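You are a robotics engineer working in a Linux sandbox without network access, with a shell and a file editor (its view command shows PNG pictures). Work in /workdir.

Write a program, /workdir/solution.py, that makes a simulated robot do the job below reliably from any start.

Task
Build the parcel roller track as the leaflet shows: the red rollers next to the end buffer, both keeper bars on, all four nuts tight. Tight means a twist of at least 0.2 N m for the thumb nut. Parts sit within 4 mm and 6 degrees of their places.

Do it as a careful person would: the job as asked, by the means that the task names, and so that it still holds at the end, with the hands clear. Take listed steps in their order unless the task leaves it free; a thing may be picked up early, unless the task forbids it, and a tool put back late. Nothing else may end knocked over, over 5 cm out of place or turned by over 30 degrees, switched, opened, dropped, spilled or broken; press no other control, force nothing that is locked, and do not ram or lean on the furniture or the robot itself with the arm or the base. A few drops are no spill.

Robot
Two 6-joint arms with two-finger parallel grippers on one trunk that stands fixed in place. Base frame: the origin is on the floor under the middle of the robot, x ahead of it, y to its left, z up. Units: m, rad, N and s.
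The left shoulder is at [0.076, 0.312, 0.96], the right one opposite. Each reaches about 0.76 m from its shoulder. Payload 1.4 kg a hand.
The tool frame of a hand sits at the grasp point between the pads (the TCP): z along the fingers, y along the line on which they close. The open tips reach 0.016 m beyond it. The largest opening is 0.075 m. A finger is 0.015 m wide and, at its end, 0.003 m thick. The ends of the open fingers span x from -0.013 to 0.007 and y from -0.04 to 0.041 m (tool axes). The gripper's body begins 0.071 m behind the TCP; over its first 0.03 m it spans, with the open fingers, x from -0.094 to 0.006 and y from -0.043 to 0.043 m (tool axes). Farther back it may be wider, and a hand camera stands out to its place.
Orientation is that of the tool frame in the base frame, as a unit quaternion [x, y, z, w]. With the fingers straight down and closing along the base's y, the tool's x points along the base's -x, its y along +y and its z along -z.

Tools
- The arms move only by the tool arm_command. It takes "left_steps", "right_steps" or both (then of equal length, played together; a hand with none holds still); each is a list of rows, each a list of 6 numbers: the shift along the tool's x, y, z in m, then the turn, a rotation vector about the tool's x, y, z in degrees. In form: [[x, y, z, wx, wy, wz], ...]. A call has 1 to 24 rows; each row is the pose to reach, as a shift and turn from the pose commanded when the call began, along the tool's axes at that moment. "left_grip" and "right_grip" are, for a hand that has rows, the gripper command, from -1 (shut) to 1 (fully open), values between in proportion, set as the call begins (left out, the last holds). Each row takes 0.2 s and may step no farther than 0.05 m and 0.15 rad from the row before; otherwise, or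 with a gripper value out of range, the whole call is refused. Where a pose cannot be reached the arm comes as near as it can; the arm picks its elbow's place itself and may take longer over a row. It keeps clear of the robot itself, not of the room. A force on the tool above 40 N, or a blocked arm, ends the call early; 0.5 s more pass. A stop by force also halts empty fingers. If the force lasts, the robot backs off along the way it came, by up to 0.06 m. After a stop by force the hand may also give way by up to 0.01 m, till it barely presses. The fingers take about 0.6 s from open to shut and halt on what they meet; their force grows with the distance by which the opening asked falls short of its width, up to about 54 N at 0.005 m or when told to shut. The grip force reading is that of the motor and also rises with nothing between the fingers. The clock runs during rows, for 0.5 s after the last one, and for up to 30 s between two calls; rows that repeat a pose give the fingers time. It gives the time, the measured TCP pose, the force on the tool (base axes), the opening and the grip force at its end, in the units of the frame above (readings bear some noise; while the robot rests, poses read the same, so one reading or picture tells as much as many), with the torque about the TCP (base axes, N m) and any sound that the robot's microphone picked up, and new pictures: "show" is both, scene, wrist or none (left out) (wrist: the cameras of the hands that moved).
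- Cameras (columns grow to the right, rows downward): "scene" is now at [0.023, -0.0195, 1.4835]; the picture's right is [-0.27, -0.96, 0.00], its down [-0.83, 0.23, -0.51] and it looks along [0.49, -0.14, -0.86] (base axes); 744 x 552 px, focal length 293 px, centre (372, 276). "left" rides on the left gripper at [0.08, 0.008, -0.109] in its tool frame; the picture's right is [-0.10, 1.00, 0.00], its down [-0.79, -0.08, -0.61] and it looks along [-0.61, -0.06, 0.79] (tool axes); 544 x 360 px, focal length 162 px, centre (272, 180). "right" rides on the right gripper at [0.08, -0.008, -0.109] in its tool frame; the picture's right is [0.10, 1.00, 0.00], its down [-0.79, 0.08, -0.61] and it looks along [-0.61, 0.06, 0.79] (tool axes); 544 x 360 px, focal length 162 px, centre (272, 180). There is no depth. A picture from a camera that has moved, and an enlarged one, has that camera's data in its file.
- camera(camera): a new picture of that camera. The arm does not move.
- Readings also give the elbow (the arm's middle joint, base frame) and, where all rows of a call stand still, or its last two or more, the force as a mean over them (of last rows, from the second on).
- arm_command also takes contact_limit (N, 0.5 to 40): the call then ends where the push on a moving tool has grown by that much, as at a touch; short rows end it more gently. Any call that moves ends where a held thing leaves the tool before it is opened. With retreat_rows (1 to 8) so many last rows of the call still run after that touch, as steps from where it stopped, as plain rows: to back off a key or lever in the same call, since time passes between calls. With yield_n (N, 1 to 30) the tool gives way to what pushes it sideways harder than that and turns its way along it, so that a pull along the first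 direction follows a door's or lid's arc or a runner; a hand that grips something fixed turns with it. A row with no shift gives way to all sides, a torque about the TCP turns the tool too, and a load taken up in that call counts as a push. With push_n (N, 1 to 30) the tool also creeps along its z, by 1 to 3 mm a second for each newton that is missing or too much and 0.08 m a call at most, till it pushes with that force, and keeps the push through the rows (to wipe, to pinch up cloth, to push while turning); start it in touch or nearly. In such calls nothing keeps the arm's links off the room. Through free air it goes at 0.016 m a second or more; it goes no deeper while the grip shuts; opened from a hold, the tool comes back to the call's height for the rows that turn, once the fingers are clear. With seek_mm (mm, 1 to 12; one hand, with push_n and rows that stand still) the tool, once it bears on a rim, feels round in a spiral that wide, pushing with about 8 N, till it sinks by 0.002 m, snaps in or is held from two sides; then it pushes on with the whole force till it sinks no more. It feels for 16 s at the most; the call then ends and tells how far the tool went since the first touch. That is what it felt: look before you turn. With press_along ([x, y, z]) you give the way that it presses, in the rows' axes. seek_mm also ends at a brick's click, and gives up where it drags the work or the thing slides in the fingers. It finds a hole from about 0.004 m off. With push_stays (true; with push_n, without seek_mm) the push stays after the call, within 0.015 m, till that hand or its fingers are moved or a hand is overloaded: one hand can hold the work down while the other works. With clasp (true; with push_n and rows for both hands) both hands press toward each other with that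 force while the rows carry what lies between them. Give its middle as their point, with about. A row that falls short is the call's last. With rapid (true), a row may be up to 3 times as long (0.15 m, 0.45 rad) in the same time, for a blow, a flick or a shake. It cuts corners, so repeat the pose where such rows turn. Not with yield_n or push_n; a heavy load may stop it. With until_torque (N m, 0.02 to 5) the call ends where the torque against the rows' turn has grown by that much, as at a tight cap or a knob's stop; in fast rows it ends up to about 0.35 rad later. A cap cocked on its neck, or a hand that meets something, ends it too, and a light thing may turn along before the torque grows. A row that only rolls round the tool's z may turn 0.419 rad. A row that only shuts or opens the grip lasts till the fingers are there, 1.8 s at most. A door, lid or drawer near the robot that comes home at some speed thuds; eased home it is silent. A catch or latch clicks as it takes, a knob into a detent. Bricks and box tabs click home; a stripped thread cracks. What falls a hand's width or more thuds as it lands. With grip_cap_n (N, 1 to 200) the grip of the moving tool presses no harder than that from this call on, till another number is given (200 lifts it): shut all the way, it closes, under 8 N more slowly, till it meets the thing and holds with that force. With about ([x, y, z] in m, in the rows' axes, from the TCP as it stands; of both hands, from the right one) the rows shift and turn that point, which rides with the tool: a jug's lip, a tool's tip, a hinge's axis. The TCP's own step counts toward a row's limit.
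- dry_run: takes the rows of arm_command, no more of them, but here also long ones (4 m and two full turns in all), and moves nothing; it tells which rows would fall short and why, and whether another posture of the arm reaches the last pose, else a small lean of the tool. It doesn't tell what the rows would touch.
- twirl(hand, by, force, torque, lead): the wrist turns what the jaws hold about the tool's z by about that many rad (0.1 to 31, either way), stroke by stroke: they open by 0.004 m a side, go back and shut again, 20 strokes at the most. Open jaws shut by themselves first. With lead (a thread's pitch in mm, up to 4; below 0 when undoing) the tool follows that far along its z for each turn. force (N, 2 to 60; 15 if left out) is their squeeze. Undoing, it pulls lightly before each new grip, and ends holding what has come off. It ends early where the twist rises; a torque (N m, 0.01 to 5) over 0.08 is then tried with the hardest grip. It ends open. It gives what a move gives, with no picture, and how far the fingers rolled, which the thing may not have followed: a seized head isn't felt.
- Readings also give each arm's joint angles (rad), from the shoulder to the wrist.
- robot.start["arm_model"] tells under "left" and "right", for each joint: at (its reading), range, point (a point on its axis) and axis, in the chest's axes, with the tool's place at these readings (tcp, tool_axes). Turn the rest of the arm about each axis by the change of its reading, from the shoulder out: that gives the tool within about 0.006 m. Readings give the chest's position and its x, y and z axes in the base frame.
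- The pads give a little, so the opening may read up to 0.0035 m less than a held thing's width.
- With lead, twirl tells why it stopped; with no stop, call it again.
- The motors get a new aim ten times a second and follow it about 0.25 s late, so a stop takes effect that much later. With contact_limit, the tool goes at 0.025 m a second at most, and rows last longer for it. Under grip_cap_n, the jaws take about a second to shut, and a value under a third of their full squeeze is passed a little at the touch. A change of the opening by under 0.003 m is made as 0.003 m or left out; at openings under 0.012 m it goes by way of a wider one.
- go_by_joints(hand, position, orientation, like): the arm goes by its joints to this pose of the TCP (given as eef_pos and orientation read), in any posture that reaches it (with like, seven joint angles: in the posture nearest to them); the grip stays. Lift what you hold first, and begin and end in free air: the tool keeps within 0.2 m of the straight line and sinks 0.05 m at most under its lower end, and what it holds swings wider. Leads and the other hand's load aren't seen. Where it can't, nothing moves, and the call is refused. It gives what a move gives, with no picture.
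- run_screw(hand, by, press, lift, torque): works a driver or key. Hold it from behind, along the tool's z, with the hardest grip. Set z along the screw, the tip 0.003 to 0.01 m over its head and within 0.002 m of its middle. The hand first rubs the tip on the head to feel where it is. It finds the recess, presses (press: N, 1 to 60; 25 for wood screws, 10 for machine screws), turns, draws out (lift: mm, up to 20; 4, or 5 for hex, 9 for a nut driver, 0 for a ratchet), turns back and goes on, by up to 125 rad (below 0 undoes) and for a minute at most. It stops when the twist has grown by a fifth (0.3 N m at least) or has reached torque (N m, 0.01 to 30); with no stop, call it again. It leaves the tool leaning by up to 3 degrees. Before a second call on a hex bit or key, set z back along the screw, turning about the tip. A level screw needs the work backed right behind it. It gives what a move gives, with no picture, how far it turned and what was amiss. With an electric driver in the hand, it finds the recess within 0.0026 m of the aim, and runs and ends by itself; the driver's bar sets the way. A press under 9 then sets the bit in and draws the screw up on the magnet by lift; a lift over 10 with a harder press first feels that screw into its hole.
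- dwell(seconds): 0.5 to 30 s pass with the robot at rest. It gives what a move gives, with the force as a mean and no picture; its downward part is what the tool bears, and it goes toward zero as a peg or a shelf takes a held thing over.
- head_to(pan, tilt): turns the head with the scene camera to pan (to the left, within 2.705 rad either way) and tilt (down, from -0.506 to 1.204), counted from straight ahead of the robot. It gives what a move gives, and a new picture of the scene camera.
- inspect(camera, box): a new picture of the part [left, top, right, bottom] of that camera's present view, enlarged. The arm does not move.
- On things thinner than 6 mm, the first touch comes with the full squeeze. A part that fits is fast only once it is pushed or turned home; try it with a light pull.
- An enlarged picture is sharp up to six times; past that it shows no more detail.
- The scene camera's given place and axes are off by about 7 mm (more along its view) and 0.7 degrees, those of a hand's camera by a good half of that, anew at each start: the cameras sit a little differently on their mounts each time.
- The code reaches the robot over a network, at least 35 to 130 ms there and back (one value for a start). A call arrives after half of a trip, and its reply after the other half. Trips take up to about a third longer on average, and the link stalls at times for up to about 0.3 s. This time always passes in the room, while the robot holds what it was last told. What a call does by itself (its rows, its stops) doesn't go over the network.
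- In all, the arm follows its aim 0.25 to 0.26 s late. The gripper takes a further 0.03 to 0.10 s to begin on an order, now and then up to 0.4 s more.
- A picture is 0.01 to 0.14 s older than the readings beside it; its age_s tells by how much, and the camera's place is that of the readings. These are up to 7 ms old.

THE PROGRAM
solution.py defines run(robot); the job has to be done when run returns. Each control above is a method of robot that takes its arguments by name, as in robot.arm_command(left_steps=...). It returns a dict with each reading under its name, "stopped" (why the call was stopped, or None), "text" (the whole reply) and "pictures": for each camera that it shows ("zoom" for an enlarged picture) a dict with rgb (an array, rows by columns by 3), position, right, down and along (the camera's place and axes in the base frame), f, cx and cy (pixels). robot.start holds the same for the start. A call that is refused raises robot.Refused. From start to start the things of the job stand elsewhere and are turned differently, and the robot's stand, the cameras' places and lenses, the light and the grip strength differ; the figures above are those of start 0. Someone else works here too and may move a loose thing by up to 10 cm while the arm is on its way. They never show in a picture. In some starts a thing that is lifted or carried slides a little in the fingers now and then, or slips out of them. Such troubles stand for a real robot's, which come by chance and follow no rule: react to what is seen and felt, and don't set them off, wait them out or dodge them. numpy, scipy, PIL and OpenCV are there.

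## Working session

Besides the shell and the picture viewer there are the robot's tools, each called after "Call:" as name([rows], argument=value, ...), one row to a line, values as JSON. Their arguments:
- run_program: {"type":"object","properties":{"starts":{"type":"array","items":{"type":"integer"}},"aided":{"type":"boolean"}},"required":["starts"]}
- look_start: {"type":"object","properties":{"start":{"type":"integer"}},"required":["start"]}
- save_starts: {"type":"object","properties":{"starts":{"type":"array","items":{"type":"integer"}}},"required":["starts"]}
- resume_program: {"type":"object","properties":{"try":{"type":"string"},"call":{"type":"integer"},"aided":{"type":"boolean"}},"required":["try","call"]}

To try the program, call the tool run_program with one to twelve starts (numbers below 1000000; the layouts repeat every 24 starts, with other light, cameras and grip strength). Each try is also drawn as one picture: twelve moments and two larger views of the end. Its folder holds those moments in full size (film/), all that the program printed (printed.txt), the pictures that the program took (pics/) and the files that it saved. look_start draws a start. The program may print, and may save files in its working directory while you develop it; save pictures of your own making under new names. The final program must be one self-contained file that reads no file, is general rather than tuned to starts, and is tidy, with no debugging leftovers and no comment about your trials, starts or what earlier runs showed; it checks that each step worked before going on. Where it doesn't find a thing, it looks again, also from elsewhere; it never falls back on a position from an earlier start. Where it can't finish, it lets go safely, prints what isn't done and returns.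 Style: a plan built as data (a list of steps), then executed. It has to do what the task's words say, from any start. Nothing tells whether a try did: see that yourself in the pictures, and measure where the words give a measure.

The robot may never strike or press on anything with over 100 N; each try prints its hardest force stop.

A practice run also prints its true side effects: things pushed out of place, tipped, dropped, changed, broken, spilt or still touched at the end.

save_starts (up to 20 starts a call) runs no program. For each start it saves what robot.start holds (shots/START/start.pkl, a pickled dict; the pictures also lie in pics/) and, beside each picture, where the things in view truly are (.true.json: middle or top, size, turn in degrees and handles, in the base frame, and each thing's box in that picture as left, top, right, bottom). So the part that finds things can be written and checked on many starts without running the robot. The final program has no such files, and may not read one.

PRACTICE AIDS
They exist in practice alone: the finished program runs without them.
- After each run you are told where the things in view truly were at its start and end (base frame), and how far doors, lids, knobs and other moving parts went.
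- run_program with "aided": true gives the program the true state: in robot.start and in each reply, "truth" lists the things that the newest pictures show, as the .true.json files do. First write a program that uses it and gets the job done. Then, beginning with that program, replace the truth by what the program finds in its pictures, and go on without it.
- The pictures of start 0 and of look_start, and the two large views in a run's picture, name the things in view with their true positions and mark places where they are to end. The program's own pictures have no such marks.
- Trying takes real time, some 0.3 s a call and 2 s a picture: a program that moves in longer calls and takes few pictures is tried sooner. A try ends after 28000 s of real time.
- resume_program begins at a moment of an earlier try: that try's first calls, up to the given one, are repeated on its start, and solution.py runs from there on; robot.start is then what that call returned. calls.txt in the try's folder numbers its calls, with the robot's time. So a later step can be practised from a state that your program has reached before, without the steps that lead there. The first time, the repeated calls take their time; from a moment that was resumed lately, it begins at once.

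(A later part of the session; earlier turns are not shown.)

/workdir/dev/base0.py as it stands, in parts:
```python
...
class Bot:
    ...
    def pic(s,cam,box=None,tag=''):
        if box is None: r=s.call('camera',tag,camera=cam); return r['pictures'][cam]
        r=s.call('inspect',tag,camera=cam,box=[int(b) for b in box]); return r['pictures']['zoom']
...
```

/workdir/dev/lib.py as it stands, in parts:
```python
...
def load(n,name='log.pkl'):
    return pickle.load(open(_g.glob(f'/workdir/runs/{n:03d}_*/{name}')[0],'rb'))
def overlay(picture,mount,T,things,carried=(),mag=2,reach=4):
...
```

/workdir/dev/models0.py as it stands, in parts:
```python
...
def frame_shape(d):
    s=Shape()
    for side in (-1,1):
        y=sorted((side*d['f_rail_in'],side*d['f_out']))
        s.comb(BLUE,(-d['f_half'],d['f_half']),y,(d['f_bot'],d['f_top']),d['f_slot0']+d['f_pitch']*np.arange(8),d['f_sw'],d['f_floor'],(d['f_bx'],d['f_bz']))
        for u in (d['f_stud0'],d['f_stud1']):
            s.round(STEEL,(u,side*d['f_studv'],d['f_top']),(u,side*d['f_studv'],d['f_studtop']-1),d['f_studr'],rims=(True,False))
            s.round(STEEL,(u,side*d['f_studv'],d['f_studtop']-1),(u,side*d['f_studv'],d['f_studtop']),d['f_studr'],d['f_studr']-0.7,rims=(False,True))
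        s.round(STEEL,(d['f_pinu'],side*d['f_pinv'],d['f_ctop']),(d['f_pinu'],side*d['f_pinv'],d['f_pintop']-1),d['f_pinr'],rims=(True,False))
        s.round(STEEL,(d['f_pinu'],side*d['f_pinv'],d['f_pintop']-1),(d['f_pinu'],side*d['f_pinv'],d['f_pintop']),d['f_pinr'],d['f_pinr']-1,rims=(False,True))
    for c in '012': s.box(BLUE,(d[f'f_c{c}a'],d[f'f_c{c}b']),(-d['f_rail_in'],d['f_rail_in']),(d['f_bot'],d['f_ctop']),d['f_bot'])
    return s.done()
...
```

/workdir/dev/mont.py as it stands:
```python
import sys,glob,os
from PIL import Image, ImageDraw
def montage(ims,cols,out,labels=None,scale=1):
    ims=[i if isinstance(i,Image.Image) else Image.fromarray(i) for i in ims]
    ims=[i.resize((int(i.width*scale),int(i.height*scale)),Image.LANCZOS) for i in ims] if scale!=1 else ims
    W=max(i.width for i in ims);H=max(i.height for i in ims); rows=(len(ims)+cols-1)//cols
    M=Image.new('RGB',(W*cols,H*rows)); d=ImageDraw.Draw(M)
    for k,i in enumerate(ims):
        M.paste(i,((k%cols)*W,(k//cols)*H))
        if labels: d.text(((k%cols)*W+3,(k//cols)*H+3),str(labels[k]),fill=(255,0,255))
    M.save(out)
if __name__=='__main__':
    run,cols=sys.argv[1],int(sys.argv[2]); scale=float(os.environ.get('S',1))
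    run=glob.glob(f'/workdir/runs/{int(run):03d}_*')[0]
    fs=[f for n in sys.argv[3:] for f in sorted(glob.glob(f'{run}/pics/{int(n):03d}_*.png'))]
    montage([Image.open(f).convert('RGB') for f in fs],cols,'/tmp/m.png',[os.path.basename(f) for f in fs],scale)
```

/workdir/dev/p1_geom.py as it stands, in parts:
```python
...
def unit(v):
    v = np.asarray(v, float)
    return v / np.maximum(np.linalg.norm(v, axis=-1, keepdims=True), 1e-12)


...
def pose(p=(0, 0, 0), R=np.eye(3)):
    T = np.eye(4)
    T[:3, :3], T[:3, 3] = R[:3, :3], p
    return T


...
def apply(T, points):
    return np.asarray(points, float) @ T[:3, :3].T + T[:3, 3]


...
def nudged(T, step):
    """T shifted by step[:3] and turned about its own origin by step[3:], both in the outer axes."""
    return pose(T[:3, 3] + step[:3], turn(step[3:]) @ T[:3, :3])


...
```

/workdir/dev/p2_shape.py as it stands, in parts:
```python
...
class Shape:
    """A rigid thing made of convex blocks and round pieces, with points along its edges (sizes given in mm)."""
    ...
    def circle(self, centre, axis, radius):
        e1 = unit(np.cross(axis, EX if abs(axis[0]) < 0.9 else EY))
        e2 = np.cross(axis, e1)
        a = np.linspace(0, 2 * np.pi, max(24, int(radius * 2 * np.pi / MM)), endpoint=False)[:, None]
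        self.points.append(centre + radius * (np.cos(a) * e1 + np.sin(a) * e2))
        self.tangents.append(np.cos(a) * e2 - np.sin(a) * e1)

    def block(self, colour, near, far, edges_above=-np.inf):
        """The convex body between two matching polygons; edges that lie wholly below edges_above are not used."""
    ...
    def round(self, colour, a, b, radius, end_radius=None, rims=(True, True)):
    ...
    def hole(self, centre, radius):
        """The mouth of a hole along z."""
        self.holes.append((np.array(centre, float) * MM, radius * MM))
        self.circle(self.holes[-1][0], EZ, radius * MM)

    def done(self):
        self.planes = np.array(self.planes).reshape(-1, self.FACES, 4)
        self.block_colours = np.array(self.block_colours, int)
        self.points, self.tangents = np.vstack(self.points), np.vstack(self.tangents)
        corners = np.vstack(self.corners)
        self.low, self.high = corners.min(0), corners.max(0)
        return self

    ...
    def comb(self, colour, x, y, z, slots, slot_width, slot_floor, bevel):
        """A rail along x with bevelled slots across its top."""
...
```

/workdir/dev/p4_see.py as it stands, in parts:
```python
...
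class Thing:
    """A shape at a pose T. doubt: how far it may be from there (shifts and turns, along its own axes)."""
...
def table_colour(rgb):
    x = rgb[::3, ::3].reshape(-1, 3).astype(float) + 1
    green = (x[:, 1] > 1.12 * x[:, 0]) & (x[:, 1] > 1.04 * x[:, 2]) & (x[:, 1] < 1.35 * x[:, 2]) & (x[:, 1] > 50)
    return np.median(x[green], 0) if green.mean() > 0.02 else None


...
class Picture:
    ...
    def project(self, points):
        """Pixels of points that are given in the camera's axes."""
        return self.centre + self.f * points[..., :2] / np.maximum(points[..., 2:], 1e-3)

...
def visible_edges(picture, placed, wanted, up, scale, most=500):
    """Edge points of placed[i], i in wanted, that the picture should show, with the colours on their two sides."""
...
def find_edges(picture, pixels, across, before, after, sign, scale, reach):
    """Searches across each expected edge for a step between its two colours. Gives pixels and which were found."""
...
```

View /tmp/m.png

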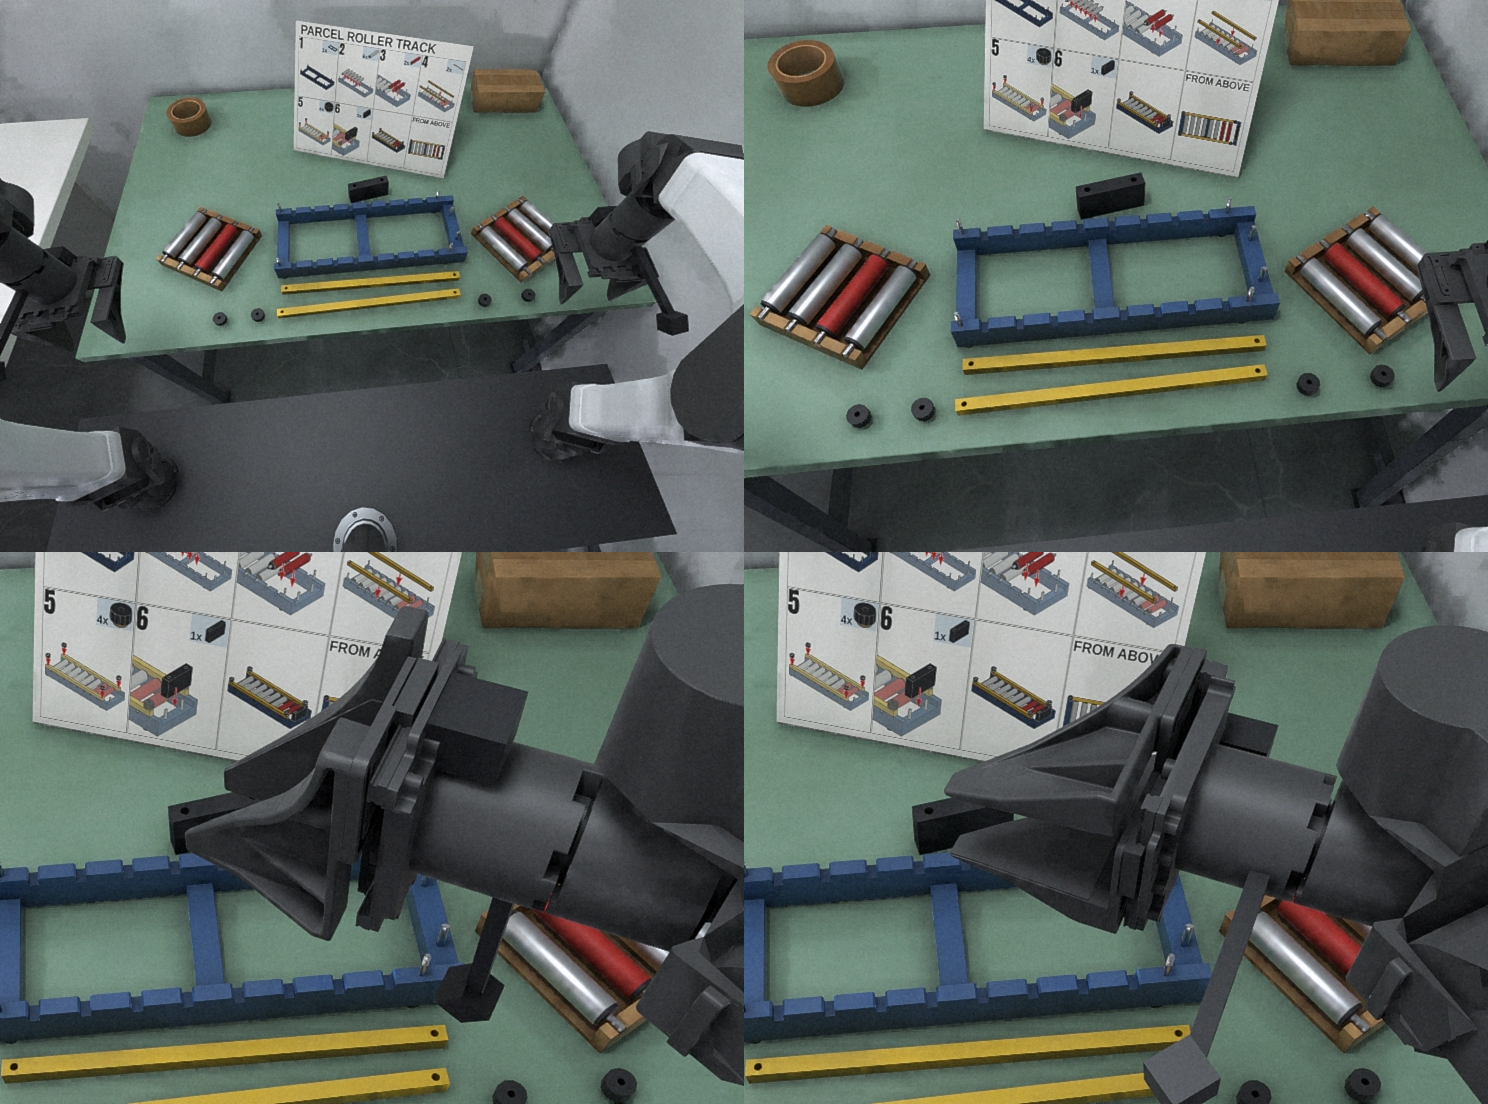

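```bash
cd /workdir/dev; cat > p3_parts.py <<'EOF'

# ---------------------------------------------------------------- the kit (sizes in mm)

SLOTS = -171.5 + 45 * np.arange(8)          # along the frame, towards the end buffer
STUDS = (-201, 173)
RAIL_Y, RAIL_TOP, SLOT_FLOOR, STUD_TOP = 75, 45, 36, 74
PIN_X, PIN_Y, PIN_TOP, TIE_TOP = 201.3, 35, 58, 30
TIES = ((-211.5, -186.5), (-18.5, 6.5), (188.5, 214))
RACK_SLOTS, RACK_AXLE_Z = 45 * (np.arange(4) - 1.5), 24.7
BAR_HOLE = 187


def frame_shape():
    s = Shape()
    for side in (-1, 1):
        y = side * RAIL_Y
        s.comb(BLUE, (-214, 214), (y - 8, y + 8), (4, RAIL_TOP), SLOTS, 9, SLOT_FLOOR, (2, 2))
        for x in STUDS:
            s.round(STEEL, (x, y, RAIL_TOP), (x, y, STUD_TOP - 0.5), 2.9, rims=(False, False))
        s.round(STEEL, (PIN_X, side * PIN_Y, TIE_TOP), (PIN_X, side * PIN_Y, PIN_TOP - 1), 4, rims=(False, False))
    for x in TIES:
        s.box(BLUE, x, (8 - RAIL_Y, RAIL_Y - 8), (4, TIE_TOP), 4)
    return s.done()


def rack_shape():
    s = Shape()
    s.box(WOOD, (-84, 84), (-69, 69), (0, 6), 0)
    for y in ((-83, -69), (69, 83)):
        s.comb(WOOD, (-84, 84), y, (0, 28), RACK_SLOTS, 10, 20.7, (1.5, 1.5))
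    return s.done()


def roller_shape(colour):
    s = Shape()
    s.round(colour, (0, -61.2, 0), (0, 61.2, 0), 14.1)
    for side in (-1, 1):
        s.round(BLACK, (0, side * 61.2, 0), (0, side * 64.6, 0), 14.1, 12.7, rims=(False, True))
        s.round(STEEL, (0, side * 64.6, 0), (0, side * 81.7, 0), 3.8, rims=(False, True))
    return s.done()


def bar_shape():
    s = Shape()
    s.box(YELLOW, (-198, 198), (-8, 8), (-8, 8))
    for x in (-BAR_HOLE, BAR_HOLE):
        s.hole((x, 0, 8), 3.5)
    return s.done()


def buffer_shape():
    s = Shape()
    s.box(BLACK, (-11, 11), (-50, 50), (-25, 25))
    for y in (-PIN_Y, PIN_Y):
        s.hole((0, y, 25), 4.5)
    return s.done()


def nut_shape():
    s = Shape()
    s.round(BLACK, (0, 0, -6), (0, 0, 9), 13.3, rims=(False, True))
    s.hole((0, 0, 9), 3.2)
    return s.done()


SHAPES = {"frame": frame_shape(), "rack": rack_shape(), "steel": roller_shape(STEEL), "red": roller_shape(RED),
          "bar": bar_shape(), "buffer": buffer_shape(), "nut": nut_shape()}

EOF
cat > p5_arm.py <<'EOF'

# ---------------------------------------------------------------- an arm's kinematics

def skew(v):
    return np.array([[0, -v[2], v[1]], [v[2], 0, -v[0]], [-v[1], v[0], 0]])


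class Chain:
    """Forward and inverse kinematics from the arm model that the robot gives at the start."""

    def __init__(self, start, side):
        model = start["arm_model"][side]
        chest = pose(start["chest position"], np.array(start["chest axes"]).T)
        self.joints = [i for i, (low, high) in enumerate(model["range"]) if high > low]
        self.rest = np.array(model["at"])[self.joints]
        self.low, self.high = np.array(model["range"])[self.joints].T
        self.points = apply(chest, model["point"])[self.joints]
        self.axes = unit(np.array(model["axis"])[self.joints] @ chest[:3, :3].T)
        self.skews = [(skew(a), skew(a) @ skew(a)) for a in self.axes]
        self.tool = chest @ pose(model["tcp"], Rotation.from_matrix(np.array(model["tool_axes"]).T).as_matrix())

    def forward(self, q):
        """The tool's pose and its Jacobian."""
        R, t, points, axes = np.eye(3), np.zeros(3), [], []
        for point, axis, (K, K2), angle in zip(self.points, self.axes, self.skews, q - self.rest):
            points.append(R @ point + t)
            axes.append(R @ axis)
            R = R @ (np.eye(3) + np.sin(angle) * K + (1 - np.cos(angle)) * K2)
            t = points[-1] - R @ point
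        T = pose(t, R) @ self.tool
        return T, np.vstack([np.cross(axes, T[:3, 3] - np.array(points)).T, np.transpose(axes)])

EOF
cat > an1.py <<'EOF'
from lib import *
d,cams,Ts=pickle.load(open('cal2.pkl','rb'))
kinds=['steel']*6+['red']*2+['bar']*2+['buffer']+['nut']*4+['frame','rack','rack']
th=[Thing(k,SHAPES[k],T) for k,T in zip(kinds,Ts)]
L=load(5); out=[]; green={}; corr={}
last=None
for e in L['log']:
    r=e['reply']
    if e['tag']=='err':
        h=e['args']['camera']; s=r['pictures'][h]
        green.setdefault(h,table_colour(s['rgb'])); pic=Picture(s,green[h])
        rr=r if h+'_eef_pos' in r else last
        Tr=pose(rr[h+'_eef_pos'],Rotation.from_quat(rr[h+'_orientation']).as_matrix())
        mount=inv(Tr)@pic.told
        c=fit([pic],mount,nudged(Tr,corr.get(h,np.zeros(6))),np.r_[[0.01]*3,[4*DEG]*3],th,slack=(0.15,0.1,0.06,0.03,0.015,0.015))
        g=gap(Tr,c.T); corr[h]=g
        q=np.array(rr[h+'_joint angles'])[[0,1,3,4,5,6]]
        print(h,Tr[:3,3],np.round(g*np.r_[[1000]*3,[57.3]*3],2),c.seen,c.sought,np.round(c.spread*np.r_[[1000]*3,[57.3]*3],2),np.round(mount[:3,3]*1000,1))
        out.append((h,q,Tr,c.T,c.share,mount,pic.told))
    if 'left_eef_pos' in r: last=r
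print([k for k in r.keys()])
pickle.dump(out,open('an1.pkl','wb'))
EOF
time python3 an1.py
```

```text
right [ 0.3975 -0.3512  0.8627] [-2.08 -3.02  3.77  0.43 -3.54 -1.61] 904 1441 [0.48 0.48 0.67 0.12 0.23 0.07] [  80.7   -8.2 -109.1]
right [ 0.5198 -0.3531  0.8592] [-3.75 -2.88  7.66  0.82 -3.33 -1.42] 870 1140 [0.26 0.27 0.23 0.1  0.18 0.04] [  80.9   -8.3 -109.8]
right [ 0.5978 -0.379   0.8631] [-4.58  0.49  8.47  1.1  -3.36 -0.89] 530 661 [0.38 0.24 0.55 0.12 0.32 0.05] [  80.7   -8.  -109.6]
right [ 0.4499 -0.1978  0.8617] [-3.08  0.97  3.62  1.41 -3.09 -1.9 ] 650 1229 [0.57 0.56 0.56 0.25 0.24 0.1 ] [  80.9   -8.  -109.3]
right [ 0.4504 -0.1522  0.8579] [-2.32  0.11  4.32  1.17 -2.49 -1.78] 732 1067 [0.33 0.41 0.34 0.15 0.15 0.08] [  80.8   -7.7 -109.4]
right [ 0.3843 -0.1002  0.8769] [-4.88  3.58  3.13  2.17 -2.18 -1.55] 756 1053 [0.76 0.32 0.63 0.14 0.17 0.1 ] [  81.    -7.9 -109.5]
right [ 0.4486 -0.1993  0.8583] [-0.81  3.04  5.15  1.18 -3.33 -1.35] 762 1115 [0.53 0.3  0.35 0.11 0.21 0.09] [  80.8   -8.2 -109.5]
right [ 0.5211 -0.054   0.8715] [-6.48  5.32  5.45  2.47 -2.31 -1.2 ] 764 1120 [0.2  0.34 0.2  0.07 0.14 0.04] [  81.    -7.9 -109.4]
right [ 0.4215 -0.2     0.8991] [-2.08  4.18  3.09  1.21 -2.86 -1.44] 1190 1699 [0.48 0.47 0.33 0.07 0.19 0.04] [  80.8   -8.  -109.5]
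right [ 0.4199 -0.2001  0.8625] [-2.45  3.85  3.44  1.29 -2.83 -1.41] 1243 1888 [0.32 0.39 0.3  0.06 0.18 0.03] [  80.7   -8.4 -109.6]
right [ 0.4195 -0.2007  0.8332] [-1.93  3.55  3.55  1.34 -2.56 -1.42] 1387 2044 [0.21 0.33 0.24 0.05 0.16 0.03] [  80.8   -8.4 -109.9]
right [ 0.4187 -0.1988  0.8319] [-1.49  1.76  3.42  1.35 -2.48 -1.63] 1402 2075 [0.2  0.31 0.24 0.05 0.16 0.03] [  80.8   -8.7 -109.5]
right [ 0.4196 -0.197   0.8317] [-1.42  1.64  3.47  1.37 -2.69 -1.7 ] 1412 2061 [0.2  0.32 0.24 0.05 0.16 0.03] [  80.6   -8.4 -109.7]
right [ 0.4204 -0.1984  0.8319] [-1.89  2.47  3.37  1.35 -2.57 -1.55] 1413 2074 [0.2  0.32 0.24 0.05 0.15 0.03] [  80.8   -7.9 -109.8]
right [ 0.4205 -0.1992  0.8319] [-1.87  3.18  3.14  1.35 -2.5  -1.43] 1406 2056 [0.2  0.33 0.23 0.05 0.15 0.03] [  80.8   -8.  -110. ]
right [ 0.4228 -0.2002  0.8314] [-2.09  3.25  3.2   1.37 -2.69 -1.44] 1396 2064 [0.2  0.33 0.23 0.05 0.16 0.03] [  80.5   -8.1 -110.1]
right [ 0.4259 -0.2002  0.8314] [-2.03  3.64  3.39  1.35 -2.64 -1.43] 1405 2083 [0.2  0.31 0.22 0.05 0.15 0.03] [  81.1   -8.5 -109.7]
right [ 0.4235 -0.2009  0.8303] [-1.91  3.41  3.38  1.34 -2.44 -1.42] 1374 2083 [0.19 0.32 0.23 0.05 0.15 0.03] [  80.7   -8.3 -109.6]
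right [ 0.4178 -0.2021  0.8281] [-1.85  2.94  3.37  1.32 -2.44 -1.44] 1409 2059 [0.19 0.33 0.24 0.05 0.15 0.03] [  80.9   -7.9 -109.6]
right [ 0.418  -0.2017  0.8304] [-2.24  2.75  2.93  1.39 -2.34 -1.56] 1399 2047 [0.19 0.33 0.23 0.05 0.15 0.03] [  80.5   -8.  -109.5]
right [ 0.4182 -0.2016  0.8322] [-1.59  2.52  3.22  1.32 -2.45 -1.56] 1400 2056 [0.19 0.33 0.24 0.05 0.15 0.03] [  80.8   -8.  -109.6]
right [ 0.4194 -0.2001  0.831 ] [-1.41  1.62  3.64  1.39 -2.53 -1.62] 1403 2057 [0.2  0.33 0.24 0.05 0.16 0.03] [  80.8   -8.2 -109.5]
left [0.3991 0.3509 0.8628] [ 1.43 -3.1  -4.07 -2.74  2.66  2.73] 761 1068 [0.59 0.47 0.63 0.1  0.22 0.08] [  80.7    7.5 -110.1]
left [0.5189 0.3493 0.8622] [ 1.46 -0.7  -8.27 -3.17  3.05  1.94] 712 922 [0.34 0.26 0.47 0.13 0.21 0.06] [  80.3    7.5 -110.2]
left [0.5986 0.3774 0.8616] [  3.71  -1.75 -10.61  -3.65   2.75   1.06] 396 485 [0.33 0.49 0.63 0.28 0.31 0.08] [  80.5    7.6 -110.2]
left [0.4534 0.1993 0.8594] [-1.84  5.09 -6.86 -0.54  3.45  2.77] 773 1394 [0.3  0.28 0.3  0.11 0.14 0.07] [  80.5    7.7 -110. ]
left [0.4489 0.1526 0.8578] [-3.91  7.36 -8.5   0.46  4.15  2.62] 674 1052 [0.27 0.45 0.33 0.19 0.15 0.06] [  79.9    7.7 -109.9]
left [0.3814 0.0983 0.8763] [-2.33 11.86 -9.97  1.47  3.57  2.76] 637 1179 [0.44 0.46 0.8  0.22 0.13 0.09] [  80.7    7.6 -110. ]
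left [0.4473 0.1999 0.8563] [ 1.93  3.63 -5.14 -1.18  3.03  2.59] 559 801 [0.4  0.33 0.35 0.14 0.2  0.08] [  80.3    7.6 -110.2]
left [0.5194 0.0506 0.8727] [  3.72  10.93 -12.82  -0.11   3.71   1.77] 772 1187 [0.18 0.25 0.2  0.07 0.14 0.04] [  80.7    7.7 -110.4]
left [0.4219 0.1993 0.8987] [ 0.34  3.38 -5.68 -0.79  3.27  2.64] 938 1413 [0.55 0.41 0.53 0.08 0.22 0.05] [  80.2    8.  -110.1]
left [0.4207 0.1998 0.8637] [ 0.45  3.46 -4.56 -0.81  3.41  2.58] 965 1408 [0.37 0.32 0.42 0.07 0.19 0.05] [  80.9    7.9 -110.2]
left [0.4202 0.1988 0.8342] [ 0.16  3.75 -4.49 -0.77  3.52  2.54] 1035 1433 [0.24 0.24 0.33 0.06 0.16 0.05] [  80.2    8.6 -110.5]
left [0.4204 0.2033 0.8335] [ 0.52  3.03 -4.77 -0.84  3.44  2.53] 1020 1426 [0.24 0.25 0.34 0.07 0.15 0.05] [  80.7    7.6 -110.3]
left [0.419  0.2056 0.8318] [ 0.49  3.08 -4.63 -0.87  3.45  2.54] 992 1415 [0.24 0.25 0.35 0.07 0.16 0.05] [  80.6    7.9 -110.1]
left [0.4186 0.2042 0.8317] [ 1.34  4.36 -4.91 -0.87  3.38  2.66] 1013 1428 [0.24 0.25 0.33 0.07 0.15 0.05] [  80.7    8.1 -110.3]
left [0.4189 0.202  0.8313] [ 1.04  4.98 -4.77 -0.86  3.39  2.74] 1020 1420 [0.25 0.25 0.34 0.07 0.16 0.05] [  80.5    8.  -110.5]
left [0.4231 0.2015 0.8318] [ 1.36  4.59 -4.68 -0.88  3.26  2.71] 1041 1441 [0.23 0.23 0.3  0.06 0.15 0.05] [  80.6    7.7 -109.9]
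left [0.4269 0.2017 0.8311] [ 1.47  4.5  -5.09 -0.87  3.09  2.74] 1032 1453 [0.22 0.23 0.29 0.06 0.14 0.05] [  81.     7.1 -110.8]
left [0.4236 0.2013 0.8301] [ 1.06  4.85 -4.93 -0.81  3.33  2.73] 1041 1439 [0.23 0.24 0.3  0.07 0.14 0.05] [  80.3    7.8 -110.1]
left [0.4186 0.2024 0.8274] [ 0.72  5.27 -4.99 -0.82  3.51  2.78] 1022 1424 [0.23 0.24 0.33 0.07 0.15 0.05] [  80.6    7.4 -110.1]
left [0.4187 0.2023 0.8298] [ 1.43  4.93 -5.12 -0.85  3.32  2.75] 1016 1425 [0.23 0.24 0.33 0.07 0.15 0.05] [  80.7    7.7 -110. ]
left [0.42   0.2017 0.8327] [ 1.85  4.86 -4.95 -0.88  3.29  2.76] 1008 1419 [0.24 0.25 0.33 0.07 0.15 0.05] [  80.9    8.1 -109.9]
left [0.4207 0.2008 0.8306] [ 0.6   5.16 -4.6  -0.82  3.44  2.75] 1029 1420 [0.23 0.24 0.32 0.06 0.15 0.05] [  80.4    7.9 -110.7]
['stopped', 'text', '1.70 times; it has an f, cx and cy of its own', 'truth', 'pictures']
real	0m20.335s
user	0m20.163s
sys	0m0.380s
```

```bash
cd /workdir/dev; cat > an2.py <<'EOF'
from lib import *
out=pickle.load(open('an1.pkl','rb')); L=load(5)
for h in HANDS:
    ch=Chain(L['start'],h); A=[];b=[]
    D=[o for o in out if o[0]==h]
    for _,q,Tr,Tt,sh,mount,told in D:
        T,J=ch.forward(q); R=Tr[:3,:3]
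        M=np.zeros((6,6)); M[:3,:3]=R; M[3:,3:]=R
        W=np.zeros((6,6)); W[:3,:3]=np.eye(3); W[:3,3:]=-skew(Tr[:3,3]-[0.06,0.3 if h=='left' else -0.3,0.9]); W[3:,3:]=np.eye(3)
        grav=J[2]  # torque of a unit weight at the tcp
        A.append(np.c_[J,M,W,J*grav]); b.append(gap(Tr,Tt))
    A=np.array(A);b=np.array(b); w=np.r_[[1/0.0007]*3,[1/(0.15*DEG)]*3]
    for name,pr in (('dq',np.r_[[2*DEG]*6,[1e-9]*18]),('dq+mount',np.r_[[2*DEG]*6,[.004]*3,[.4*DEG]*3,[1e-9]*12]),('dq+mount+base',np.r_[[2*DEG]*6,[.004]*3,[.4*DEG]*3,[.004]*3,[.5*DEG]*3,[1e-9]*6]),('dq+mount+flex',np.r_[[2*DEG]*6,[.004]*3,[.4*DEG]*3,[1e-9]*6,[0.03]*6])):
        Aw=(A*w[:,None]).reshape(-1,24); bw=(b*w).ravel()
        x=np.linalg.solve(Aw.T@Aw+np.diag(1/pr**2),Aw.T@bw); r=(b-A@x)*np.r_[[1000]*3,[57.3]*3]
        print(h,name,'dq',np.round(x[:6]/DEG,2),'m',np.round(x[6:12]*np.r_[[1000]*3,[57.3]*3],2),'base',np.round(x[12:18]*np.r_[[1000]*3,[57.3]*3],2),'flex',np.round(x[18:],3),'rms',np.round(np.sqrt((r[:11]**2).mean(0)),2))
    print(np.round(r[:11],2))
    print('mount',np.mean([o[5] for o in D],0))
EOF
python3 an2.py
```

```text
left dq dq [-1.37  3.19 -3.55  3.49 -1.66  1.33] m [-0. -0.  0.  0.  0.  0.] base [ 0.  0. -0.  0. -0.  0.] flex [0. 0. 0. 0. 0. 0.] rms [2.84 4.44 1.75 0.61 0.19 0.22]
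left dq+mount dq [-1.34  2.34 -3.84  4.61 -1.12  1.32] m [-0.95 -1.77  7.33  0.6   0.14 -0.03] base [ 0.  0.  0.  0. -0.  0.] flex [ 0. -0. -0. -0. -0.  0.] rms [1.62 4.33 1.56 0.49 0.24 0.2 ]
left dq+mount+base dq [-0.38  1.37  0.75  2.7  -2.09  2.21] m [-1.66 -0.66  1.19  0.21  0.   -0.08] base [16.    5.22 -5.68  0.25 -1.75  0.03] flex [ 0. -0. -0. -0. -0.  0.] rms [0.48 0.87 0.47 0.13 0.19 0.12]
left dq+mount+flex dq [-1.33  1.96 -3.98  4.82 -1.11  1.33] m [-0.86 -1.7   8.83  0.6   0.21 -0.03] base [ 0.  0.  0.  0. -0.  0.] flex [ 0.    -0.01  -0.004 -0.011 -0.02   0.   ] rms [1.63 4.33 1.58 0.48 0.22 0.2 ]
[[ 2.59 -4.84 -0.01 -0.63 -0.36  0.04]
 [ 1.48 -5.17  0.77 -0.77 -0.15 -0.09]
 [ 3.85 -9.59  1.77 -1.07 -0.1  -0.59]
 [ 1.85  0.21 -0.13 -0.27 -0.42  0.09]
 [-0.66  2.68 -1.26  0.12  0.06  0.12]
 [-0.41  6.54 -4.12  0.34 -0.14  0.07]
 [-0.25 -2.04  0.47 -0.13  0.29 -0.12]
 [-0.14  3.04 -1.56  0.32  0.23 -0.11]
 [ 1.   -0.02 -1.39  0.17 -0.12 -0.04]
 [ 0.25  0.32  0.15  0.14  0.02 -0.1 ]
 [-0.51  0.7   0.76  0.17  0.14 -0.14]]
mount [[-0.0992 -0.7868 -0.6092  0.0805]
 [ 0.9951 -0.0774 -0.0622  0.0078]
 [ 0.0018 -0.6124  0.7906 -0.1102]
 [ 0.      0.      0.      1.    ]]
right dq dq [-0.03 -3.37  4.4  -3.92 -0.64  1.51] m [ 0. -0. -0. -0.  0.  0.] base [-0. -0. -0. -0. -0. -0.] flex [ 0. -0. -0. -0.  0.  0.] rms [2.83 3.07 1.78 0.2  0.36 0.18]
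right dq+mount dq [-0.01 -2.46  5.48 -6.12 -0.64  1.47] m [  0.9   -0.46 -11.2    0.03   0.19   0.07] base [-0. -0. -0. -0. -0.  0.] flex [ 0. -0. -0. -0. -0.  0.] rms [1.91 2.9  1.07 0.18 0.31 0.18]
right dq+mount+base dq [-0.17  0.39 -0.29 -2.87 -0.99  1.34] m [ 2.16  0.24 -6.93  0.05  0.29  0.06] base [-12.56  -3.11  -3.01  -0.24  -0.51   0.01] flex [ 0. -0.  0.  0. -0.  0.] rms [0.55 0.75 0.33 0.15 0.24 0.19]
right dq+mount+flex dq [ 0.01 -2.69  5.1  -5.96 -0.64  1.48] m [ 0.92 -0.56 -9.75  0.03  0.25  0.07] base [-0. -0. -0. -0. -0.  0.] flex [ 0.    -0.002 -0.027  0.015 -0.008  0.   ] rms [1.81 2.91 1.01 0.17 0.31 0.18]
[[ 0.05 -5.73  1.93  0.25 -0.55 -0.06]
 [ 0.23 -5.41  1.55  0.09 -0.43 -0.17]
 [-1.71 -3.57  0.32  0.15 -0.26  0.16]
 [-2.37 -0.66  0.1   0.01 -0.42 -0.35]
 [-1.13  0.73 -0.09 -0.39 -0.08 -0.3 ]
 [-2.99  3.15  0.54  0.01 -0.03 -0.01]
 [-0.38  0.13  0.55 -0.1  -0.47  0.2 ]
 [-3.51  1.36 -1.88 -0.2  -0.19 -0.04]
 [-1.95  1.4   0.81 -0.13 -0.2   0.11]
 [-0.91  1.4   0.5  -0.06 -0.16  0.14]
 [ 0.31  1.28 -0.19 -0.02  0.13  0.13]]
mount [[ 0.0966 -0.7869 -0.6094  0.0808]
 [ 0.9953  0.0772  0.0581 -0.0082]
 [ 0.0013 -0.6122  0.7907 -0.1096]
 [ 0.      0.      0.      1.    ]]
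```

```bash
cd /workdir/dev; python3 - <<'EOF'
from lib import *
L=load(4)
wp=[(e['reply']['pictures'][k]) for e in L['log'][11:] for k in e['reply'].get('pictures',{})]
op=[e['reply']['right_opening'] for e in L['log'] if e['tag']=='grip' and 'right_opening' in e['reply']]; print(op)
ims=[]
M=np.array([[ 0.0966,-0.7869,-0.6094,0.0808],[0.9953,0.0772,0.0581,-0.0082],[0.0013,-0.6122,0.7907,-0.1096],[0,0,0,1]])
for s,o in zip(wp[10:14],[op[0],op[1],op[2],op[3]]):
    p=Picture(s,None); im=cv2.resize(np.clip((p.rgb/140)**0.7*255,0,255).astype(np.uint8),None,fx=1.5,fy=1.5,interpolation=cv2.INTER_CUBIC)
    for sd in (-1,1):
        for z in (16,0,-20,-40):
            for x in (5,0,-10,-20):
                u=p.project(apply(inv(M),np.array([x*MM,sd*o/2,z*MM])))*1.5
                cv2.circle(im,tuple(u.astype(int)),2,{16:(255,0,0),0:(255,255,0),-20:(0,255,255),-40:(255,0,255)}[z],-1)
    ims.append(im)
montage(ims,2,'/tmp/m.png')
EOF
```

```text
[0.038, 0.0189, 0.0, 0.0748]
```

View /tmp/m.png

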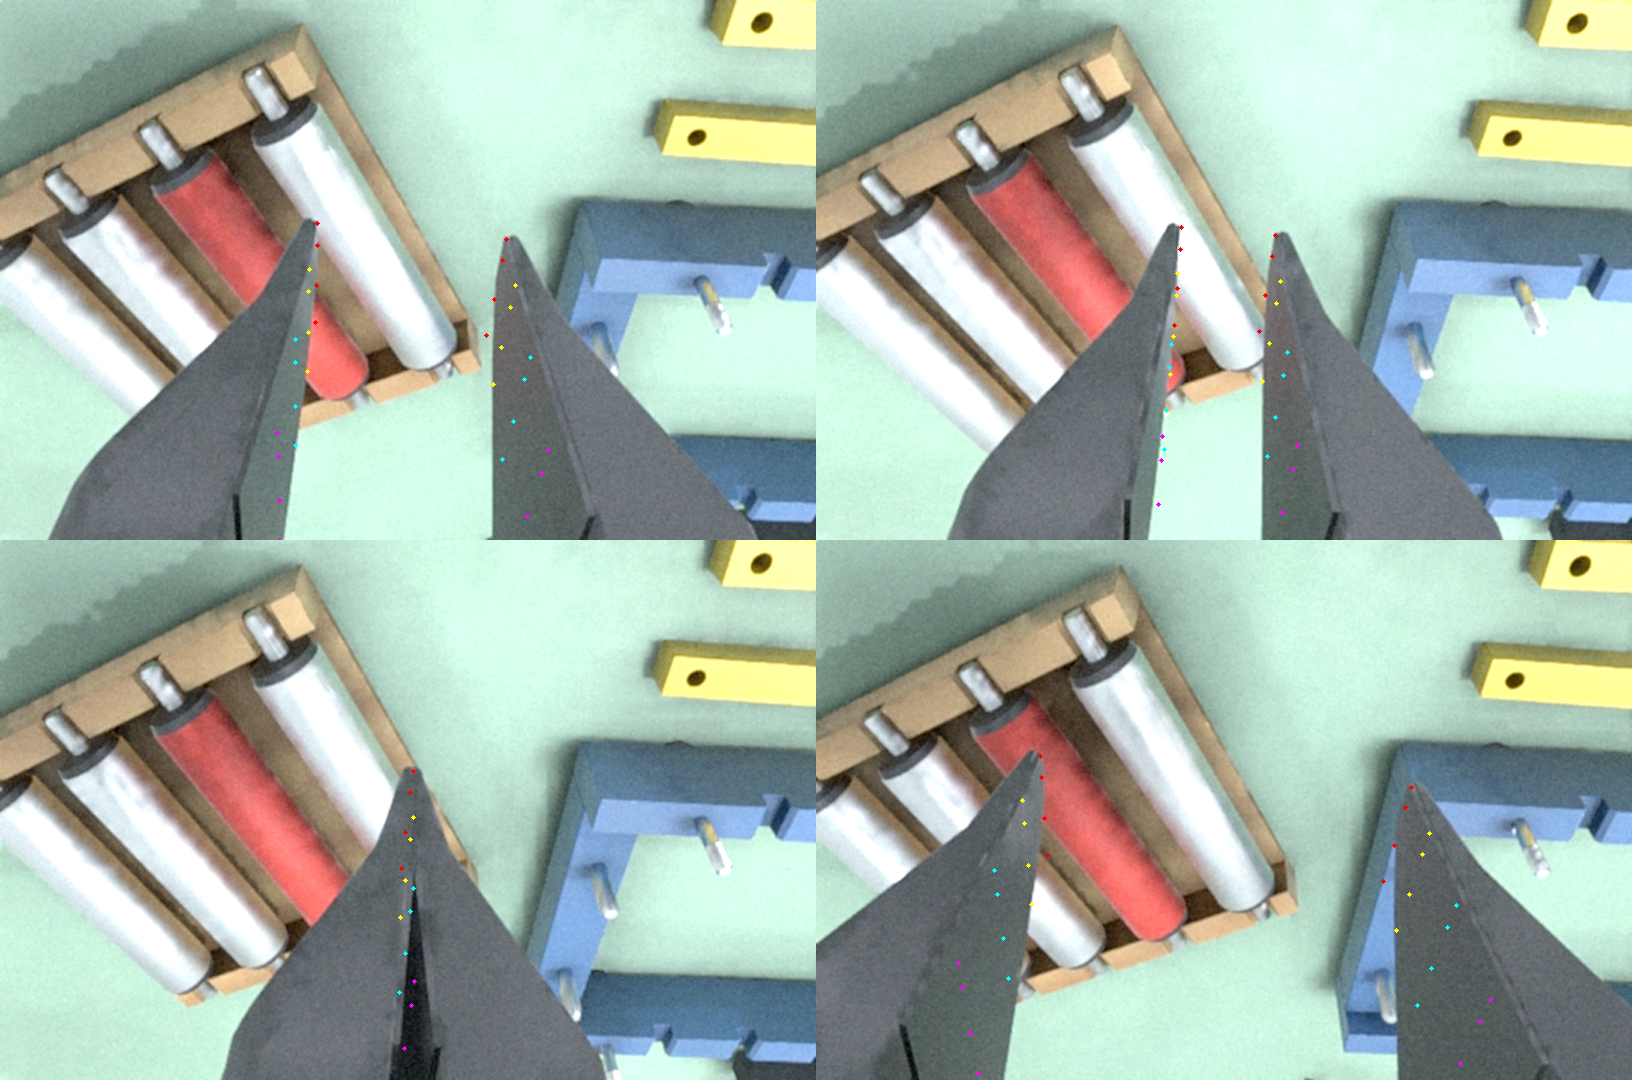

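```bash
cd /workdir/dev; cat > cal3.py <<'EOF'
from lib import *
from scipy.spatial import cKDTree
d,cams,Ts=pickle.load(open('cal2.pkl','rb'))
kinds=['steel']*6+['red']*2+['bar']*2+['buffer']+['nut']*4+['frame','rack','rack']
th=[Thing(k,SHAPES[k],T) for k,T in zip(kinds,Ts)]
L=load(4)
wp=[(e['reply']['pictures'][k]) for e in L['log'][11:] for k in e['reply'].get('pictures',{})]
g=table_colour(wp[0]['rgb'])
M={'right':np.array([[ 0.0966,-0.7869,-0.6094,0.0808],[0.9953,0.0772,0.0581,-0.0082],[0.0013,-0.6122,0.7907,-0.1096],[0,0,0,1]]),'left':np.array([[-0.0992,-0.7868,-0.6092,0.0805],[0.9951,-0.0774,-0.0622,0.0078],[0.0018,-0.6124,0.7906,-0.1102],[0,0,0,1]])}
for h in M: M[h]=pose(M[h][:3,3],Rotation.from_matrix(M[h][:3,:3]).as_matrix())
V=[(Picture(s,g),o,'right',cams[6]) for s,o in zip(wp[10:14],[0.038,0.0189,0.0,0.0748])]
V+=[(Picture(wp[i],g),0.075,'right',cams[1+i//2]) for i in range(10)]
x0=np.array([[16,5.5,-1,0,2.5],[-3,5,-14,0,8],[-50,3,-45,1.5,30],[-66,3,-58,3,32]])+0.01*np.random.default_rng(0).random((4,5))
def fingers(x,o):
    s=Shape()
    for sd in (-1,1):
        sec=[[(a,sd*(o*500+b),z) for a,b in ((xn,yi),(xf,yi),(xf,yo),(xn,yo))] for z,xn,xf,yi,yo in x]
        for a,b in zip(sec,sec[1:]): s.block(BLACK,a,b)
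    return s.done()
x=x0.copy()
for it,reach in enumerate([20,16,12,9,6,4,3,3,3]):
    A=np.zeros((20,20));b=np.zeros(20);rs=[]
    for pic,o,h,cam in V:
        sh=fingers(x,o); placed=[(t.shape,inv(cam)@t.T) for t in th]+[(sh,inv(M[h]))]
        owner,local,X,across,be,af,sg=visible_edges(pic,placed,[len(th)],cam[2,:3],1)
        k=be!=af; local,X,across,be,af,sg=local[k],X[k],across[k],be[k],af[k],sg[k]
        found,ok=find_edges(pic,pic.project(X),across,be,af,sg,1,max(3,reach*pic.f/490))
        local,X,across,found=local[ok],X[ok],across[ok],found[ok]
        z=X[:,2]; own=(np.c_[across,-(across*X[:,:2]).sum(1)/z]*(pic.f/z)[:,None])@inv(M[h])[:3,:3]
        r=((found-pic.project(X))*across).sum(1); idx=cKDTree(sh.points).query(local)[1]; J=np.zeros((len(r),20))
        for j in range(20):
            y=x.copy(); y.flat[j]+=1e-6; P=fingers(y,o).points
            if len(P)==len(sh.points): J[:,j]=((P[idx]-sh.points[idx])/1e-6*own).sum(1)
        w=1/(1+(r/max(0.7,reach/3))**2)**2; A+=J.T@(J*w[:,None]); b+=J.T@(w*r); rs.append(r)
    pr=np.full(20,0.3); pr[3]=100
    x+=np.linalg.solve(A+np.diag(pr),b+pr*0.3*(x0-x).ravel()).reshape(4,5); r=np.concatenate(rs); print(len(r),np.median(abs(r)))
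print(np.round(x,2))
montage([overlay(p,M[h],cam@inv(M[h]),th,[Thing('f',fingers(x,o),np.eye(4))],mag=1.3) for p,o,h,cam in [V[i] for i in (0,2,3,4)]],2,'/tmp/m.png')
EOF
time python3 cal3.py
```

```text
1503 3.7626094475168683
1507 1.0433381569877234
1517 0.4536182151380137
1517 0.38223838587226633
1515 0.36557163314598584
1469 0.33825160705235713
1438 0.3125869173713596
1439 0.31026207716360604
1446 0.31568094169019445
[[ 18.46   4.34  -7.73   0.1    2.77]
 [ -7.93   4.39 -31.36   1.     7.48]
 [-44.39   5.39 -54.45   2.38  21.79]
 [-62.69   2.21 -54.15   3.33  29.35]]
real	0m12.230s
user	0m12.139s
sys	0m0.234s
```

View /tmp/m.png

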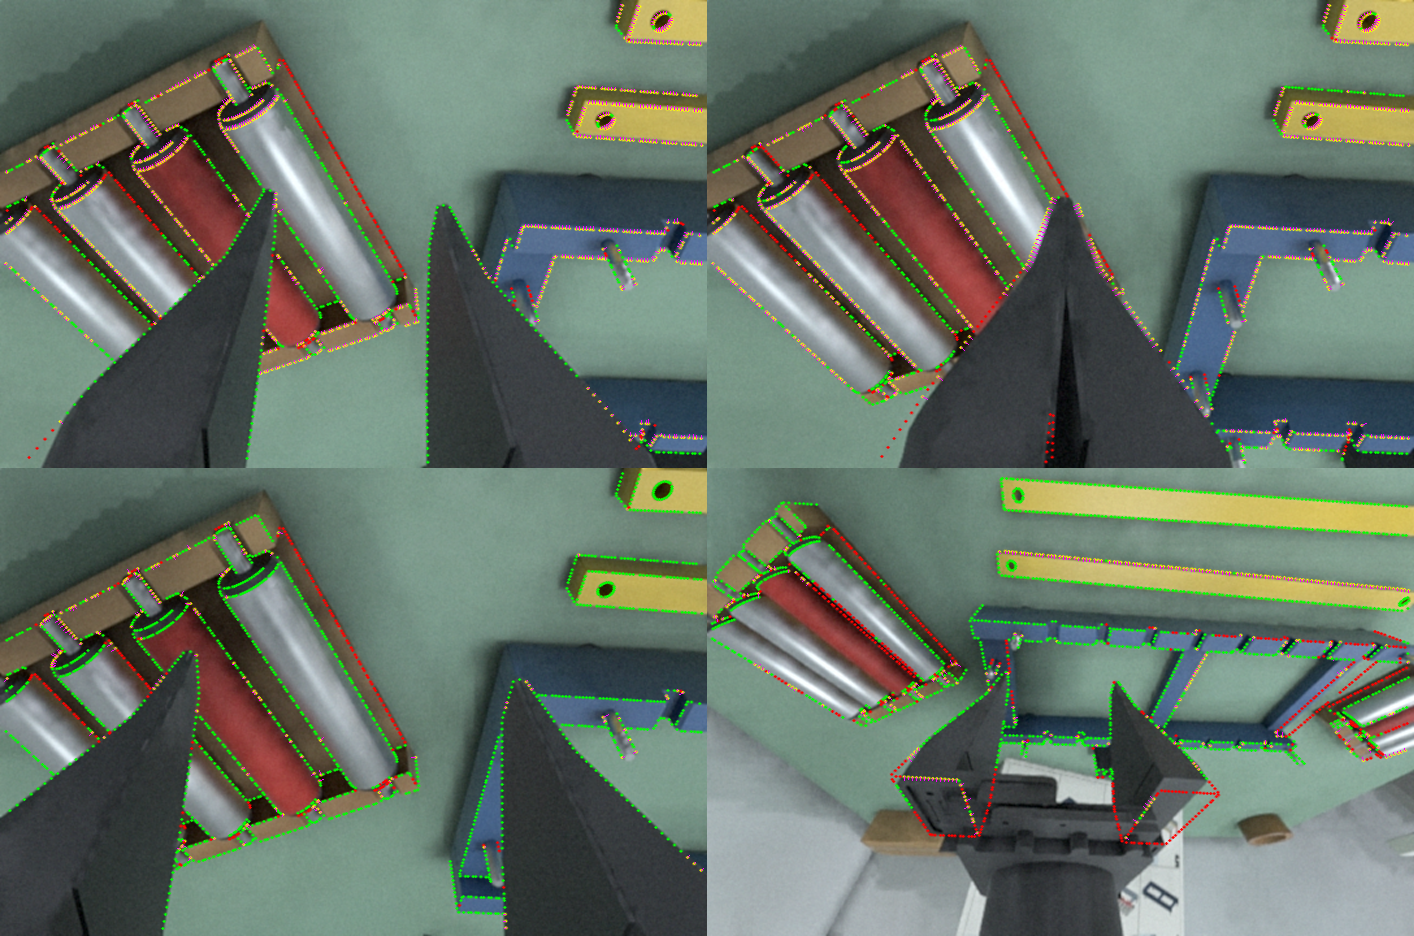

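```bash
cd /workdir/dev; sed -i "s/(d\['f_bot'\],d\['f_ctop'\]),d\['f_bot'\])/(d['f_bot'],d['f_ctop'] if c=='2' else d['f_ctop'+c]),d['f_bot'])/" models0.py; sed -i "s/^d=dict(D0); d.update(.*/d=dict(D0); d.update(f_rail_in=67,f_out=83,f_top=45,f_floor=36,f_ctop=30,f_ctop0=20,f_ctop1=20,f_pintop=57,f_stud0=-201,f_stud1=173,f_studv=75,b_hole=187,f_slot0=-171.5,n_z0=2,f_bot=4,f_c0a=-214,f_c0b=-189,f_c1a=-12.5,f_c1b=12.5,f_c2a=188.5,f_c2b=214,r_tube=61.2,r_cap=64.6,r_capr=12.7,r_z=24.7,k_sw=10,k_top=28,k_base=6)/" cal2.py; python3 cal2.py | tail -10 | head -2
```

```text
7 24889 0.2505765079354214
{'f_rail_in': (67.02, 0.02), 'f_top': (44.93, 0.07), 'f_slot0': (-171.52, 0.04), 'f_sw': (9.12, 0.05), 'f_floor': (35.85, 0.08), 'f_bx': (1.78, 0.12), 'f_bz': (2.06, 0.1), 'f_stud0': (-200.97, 0.08), 'f_stud1': (173.24, 0.08), 'f_studv': (74.99, 0.07), 'f_studtop': (74.23, 0.13), 'f_studr': (2.8, 0.04), 'f_c0a': (-214.14, 0.06), 'f_c0b': (-188.79, 0.06), 'f_c1a': (-12.66, 0.25), 'f_c1b': (12.03, 0.18), 'f_c2a': (188.38, 0.05), 'f_c2b': (213.96, 0.05), 'f_ctop': (29.87, 0.09), 'f_pinu': (201.23, 0.06), 'f_pinv': (35.0, 0.07), 'f_pinr': (3.98, 0.04), 'f_pintop': (58.22, 0.22), 'f_half': (214.0, 0.04), 'f_out': (83.02, 0.03), 'r_tube': (61.2, 0.02), 'r_cap': (64.58, 0.02), 'r_capr': (12.73, 0.04), 'r_axr': (3.71, 0.03), 'r_r': (14.15, 0.01), 'r_z': (24.73, 0.1), 'k_half': (84.0, 0.05), 'k_out': (82.99, 0.02), 'k_in': (68.92, 0.03), 'k_top': (27.91, 0.11), 'k_floor': (20.53, 0.26), 'k_base': (5.73, 0.12), 'k_sw': (11.35, 0.1), 'k_bx': (2.2, 0.43), 'k_bz': (0.83, 0.08), 'b_hole': (187.16, 0.05), 'b_hr': (3.49, 0.03), 'b_w': (7.94, 0.01), 'e_hole': (35.03, 0.06), 'e_hr': (4.54, 0.05), 'n_r': (13.3, 0.04), 'n_z0': (0.4, 0.22), 'n_hr': (3.06, 0.08), 'f_ctop0': (17.56, 0.12), 'f_ctop1': (22.84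, 0.25)}
```

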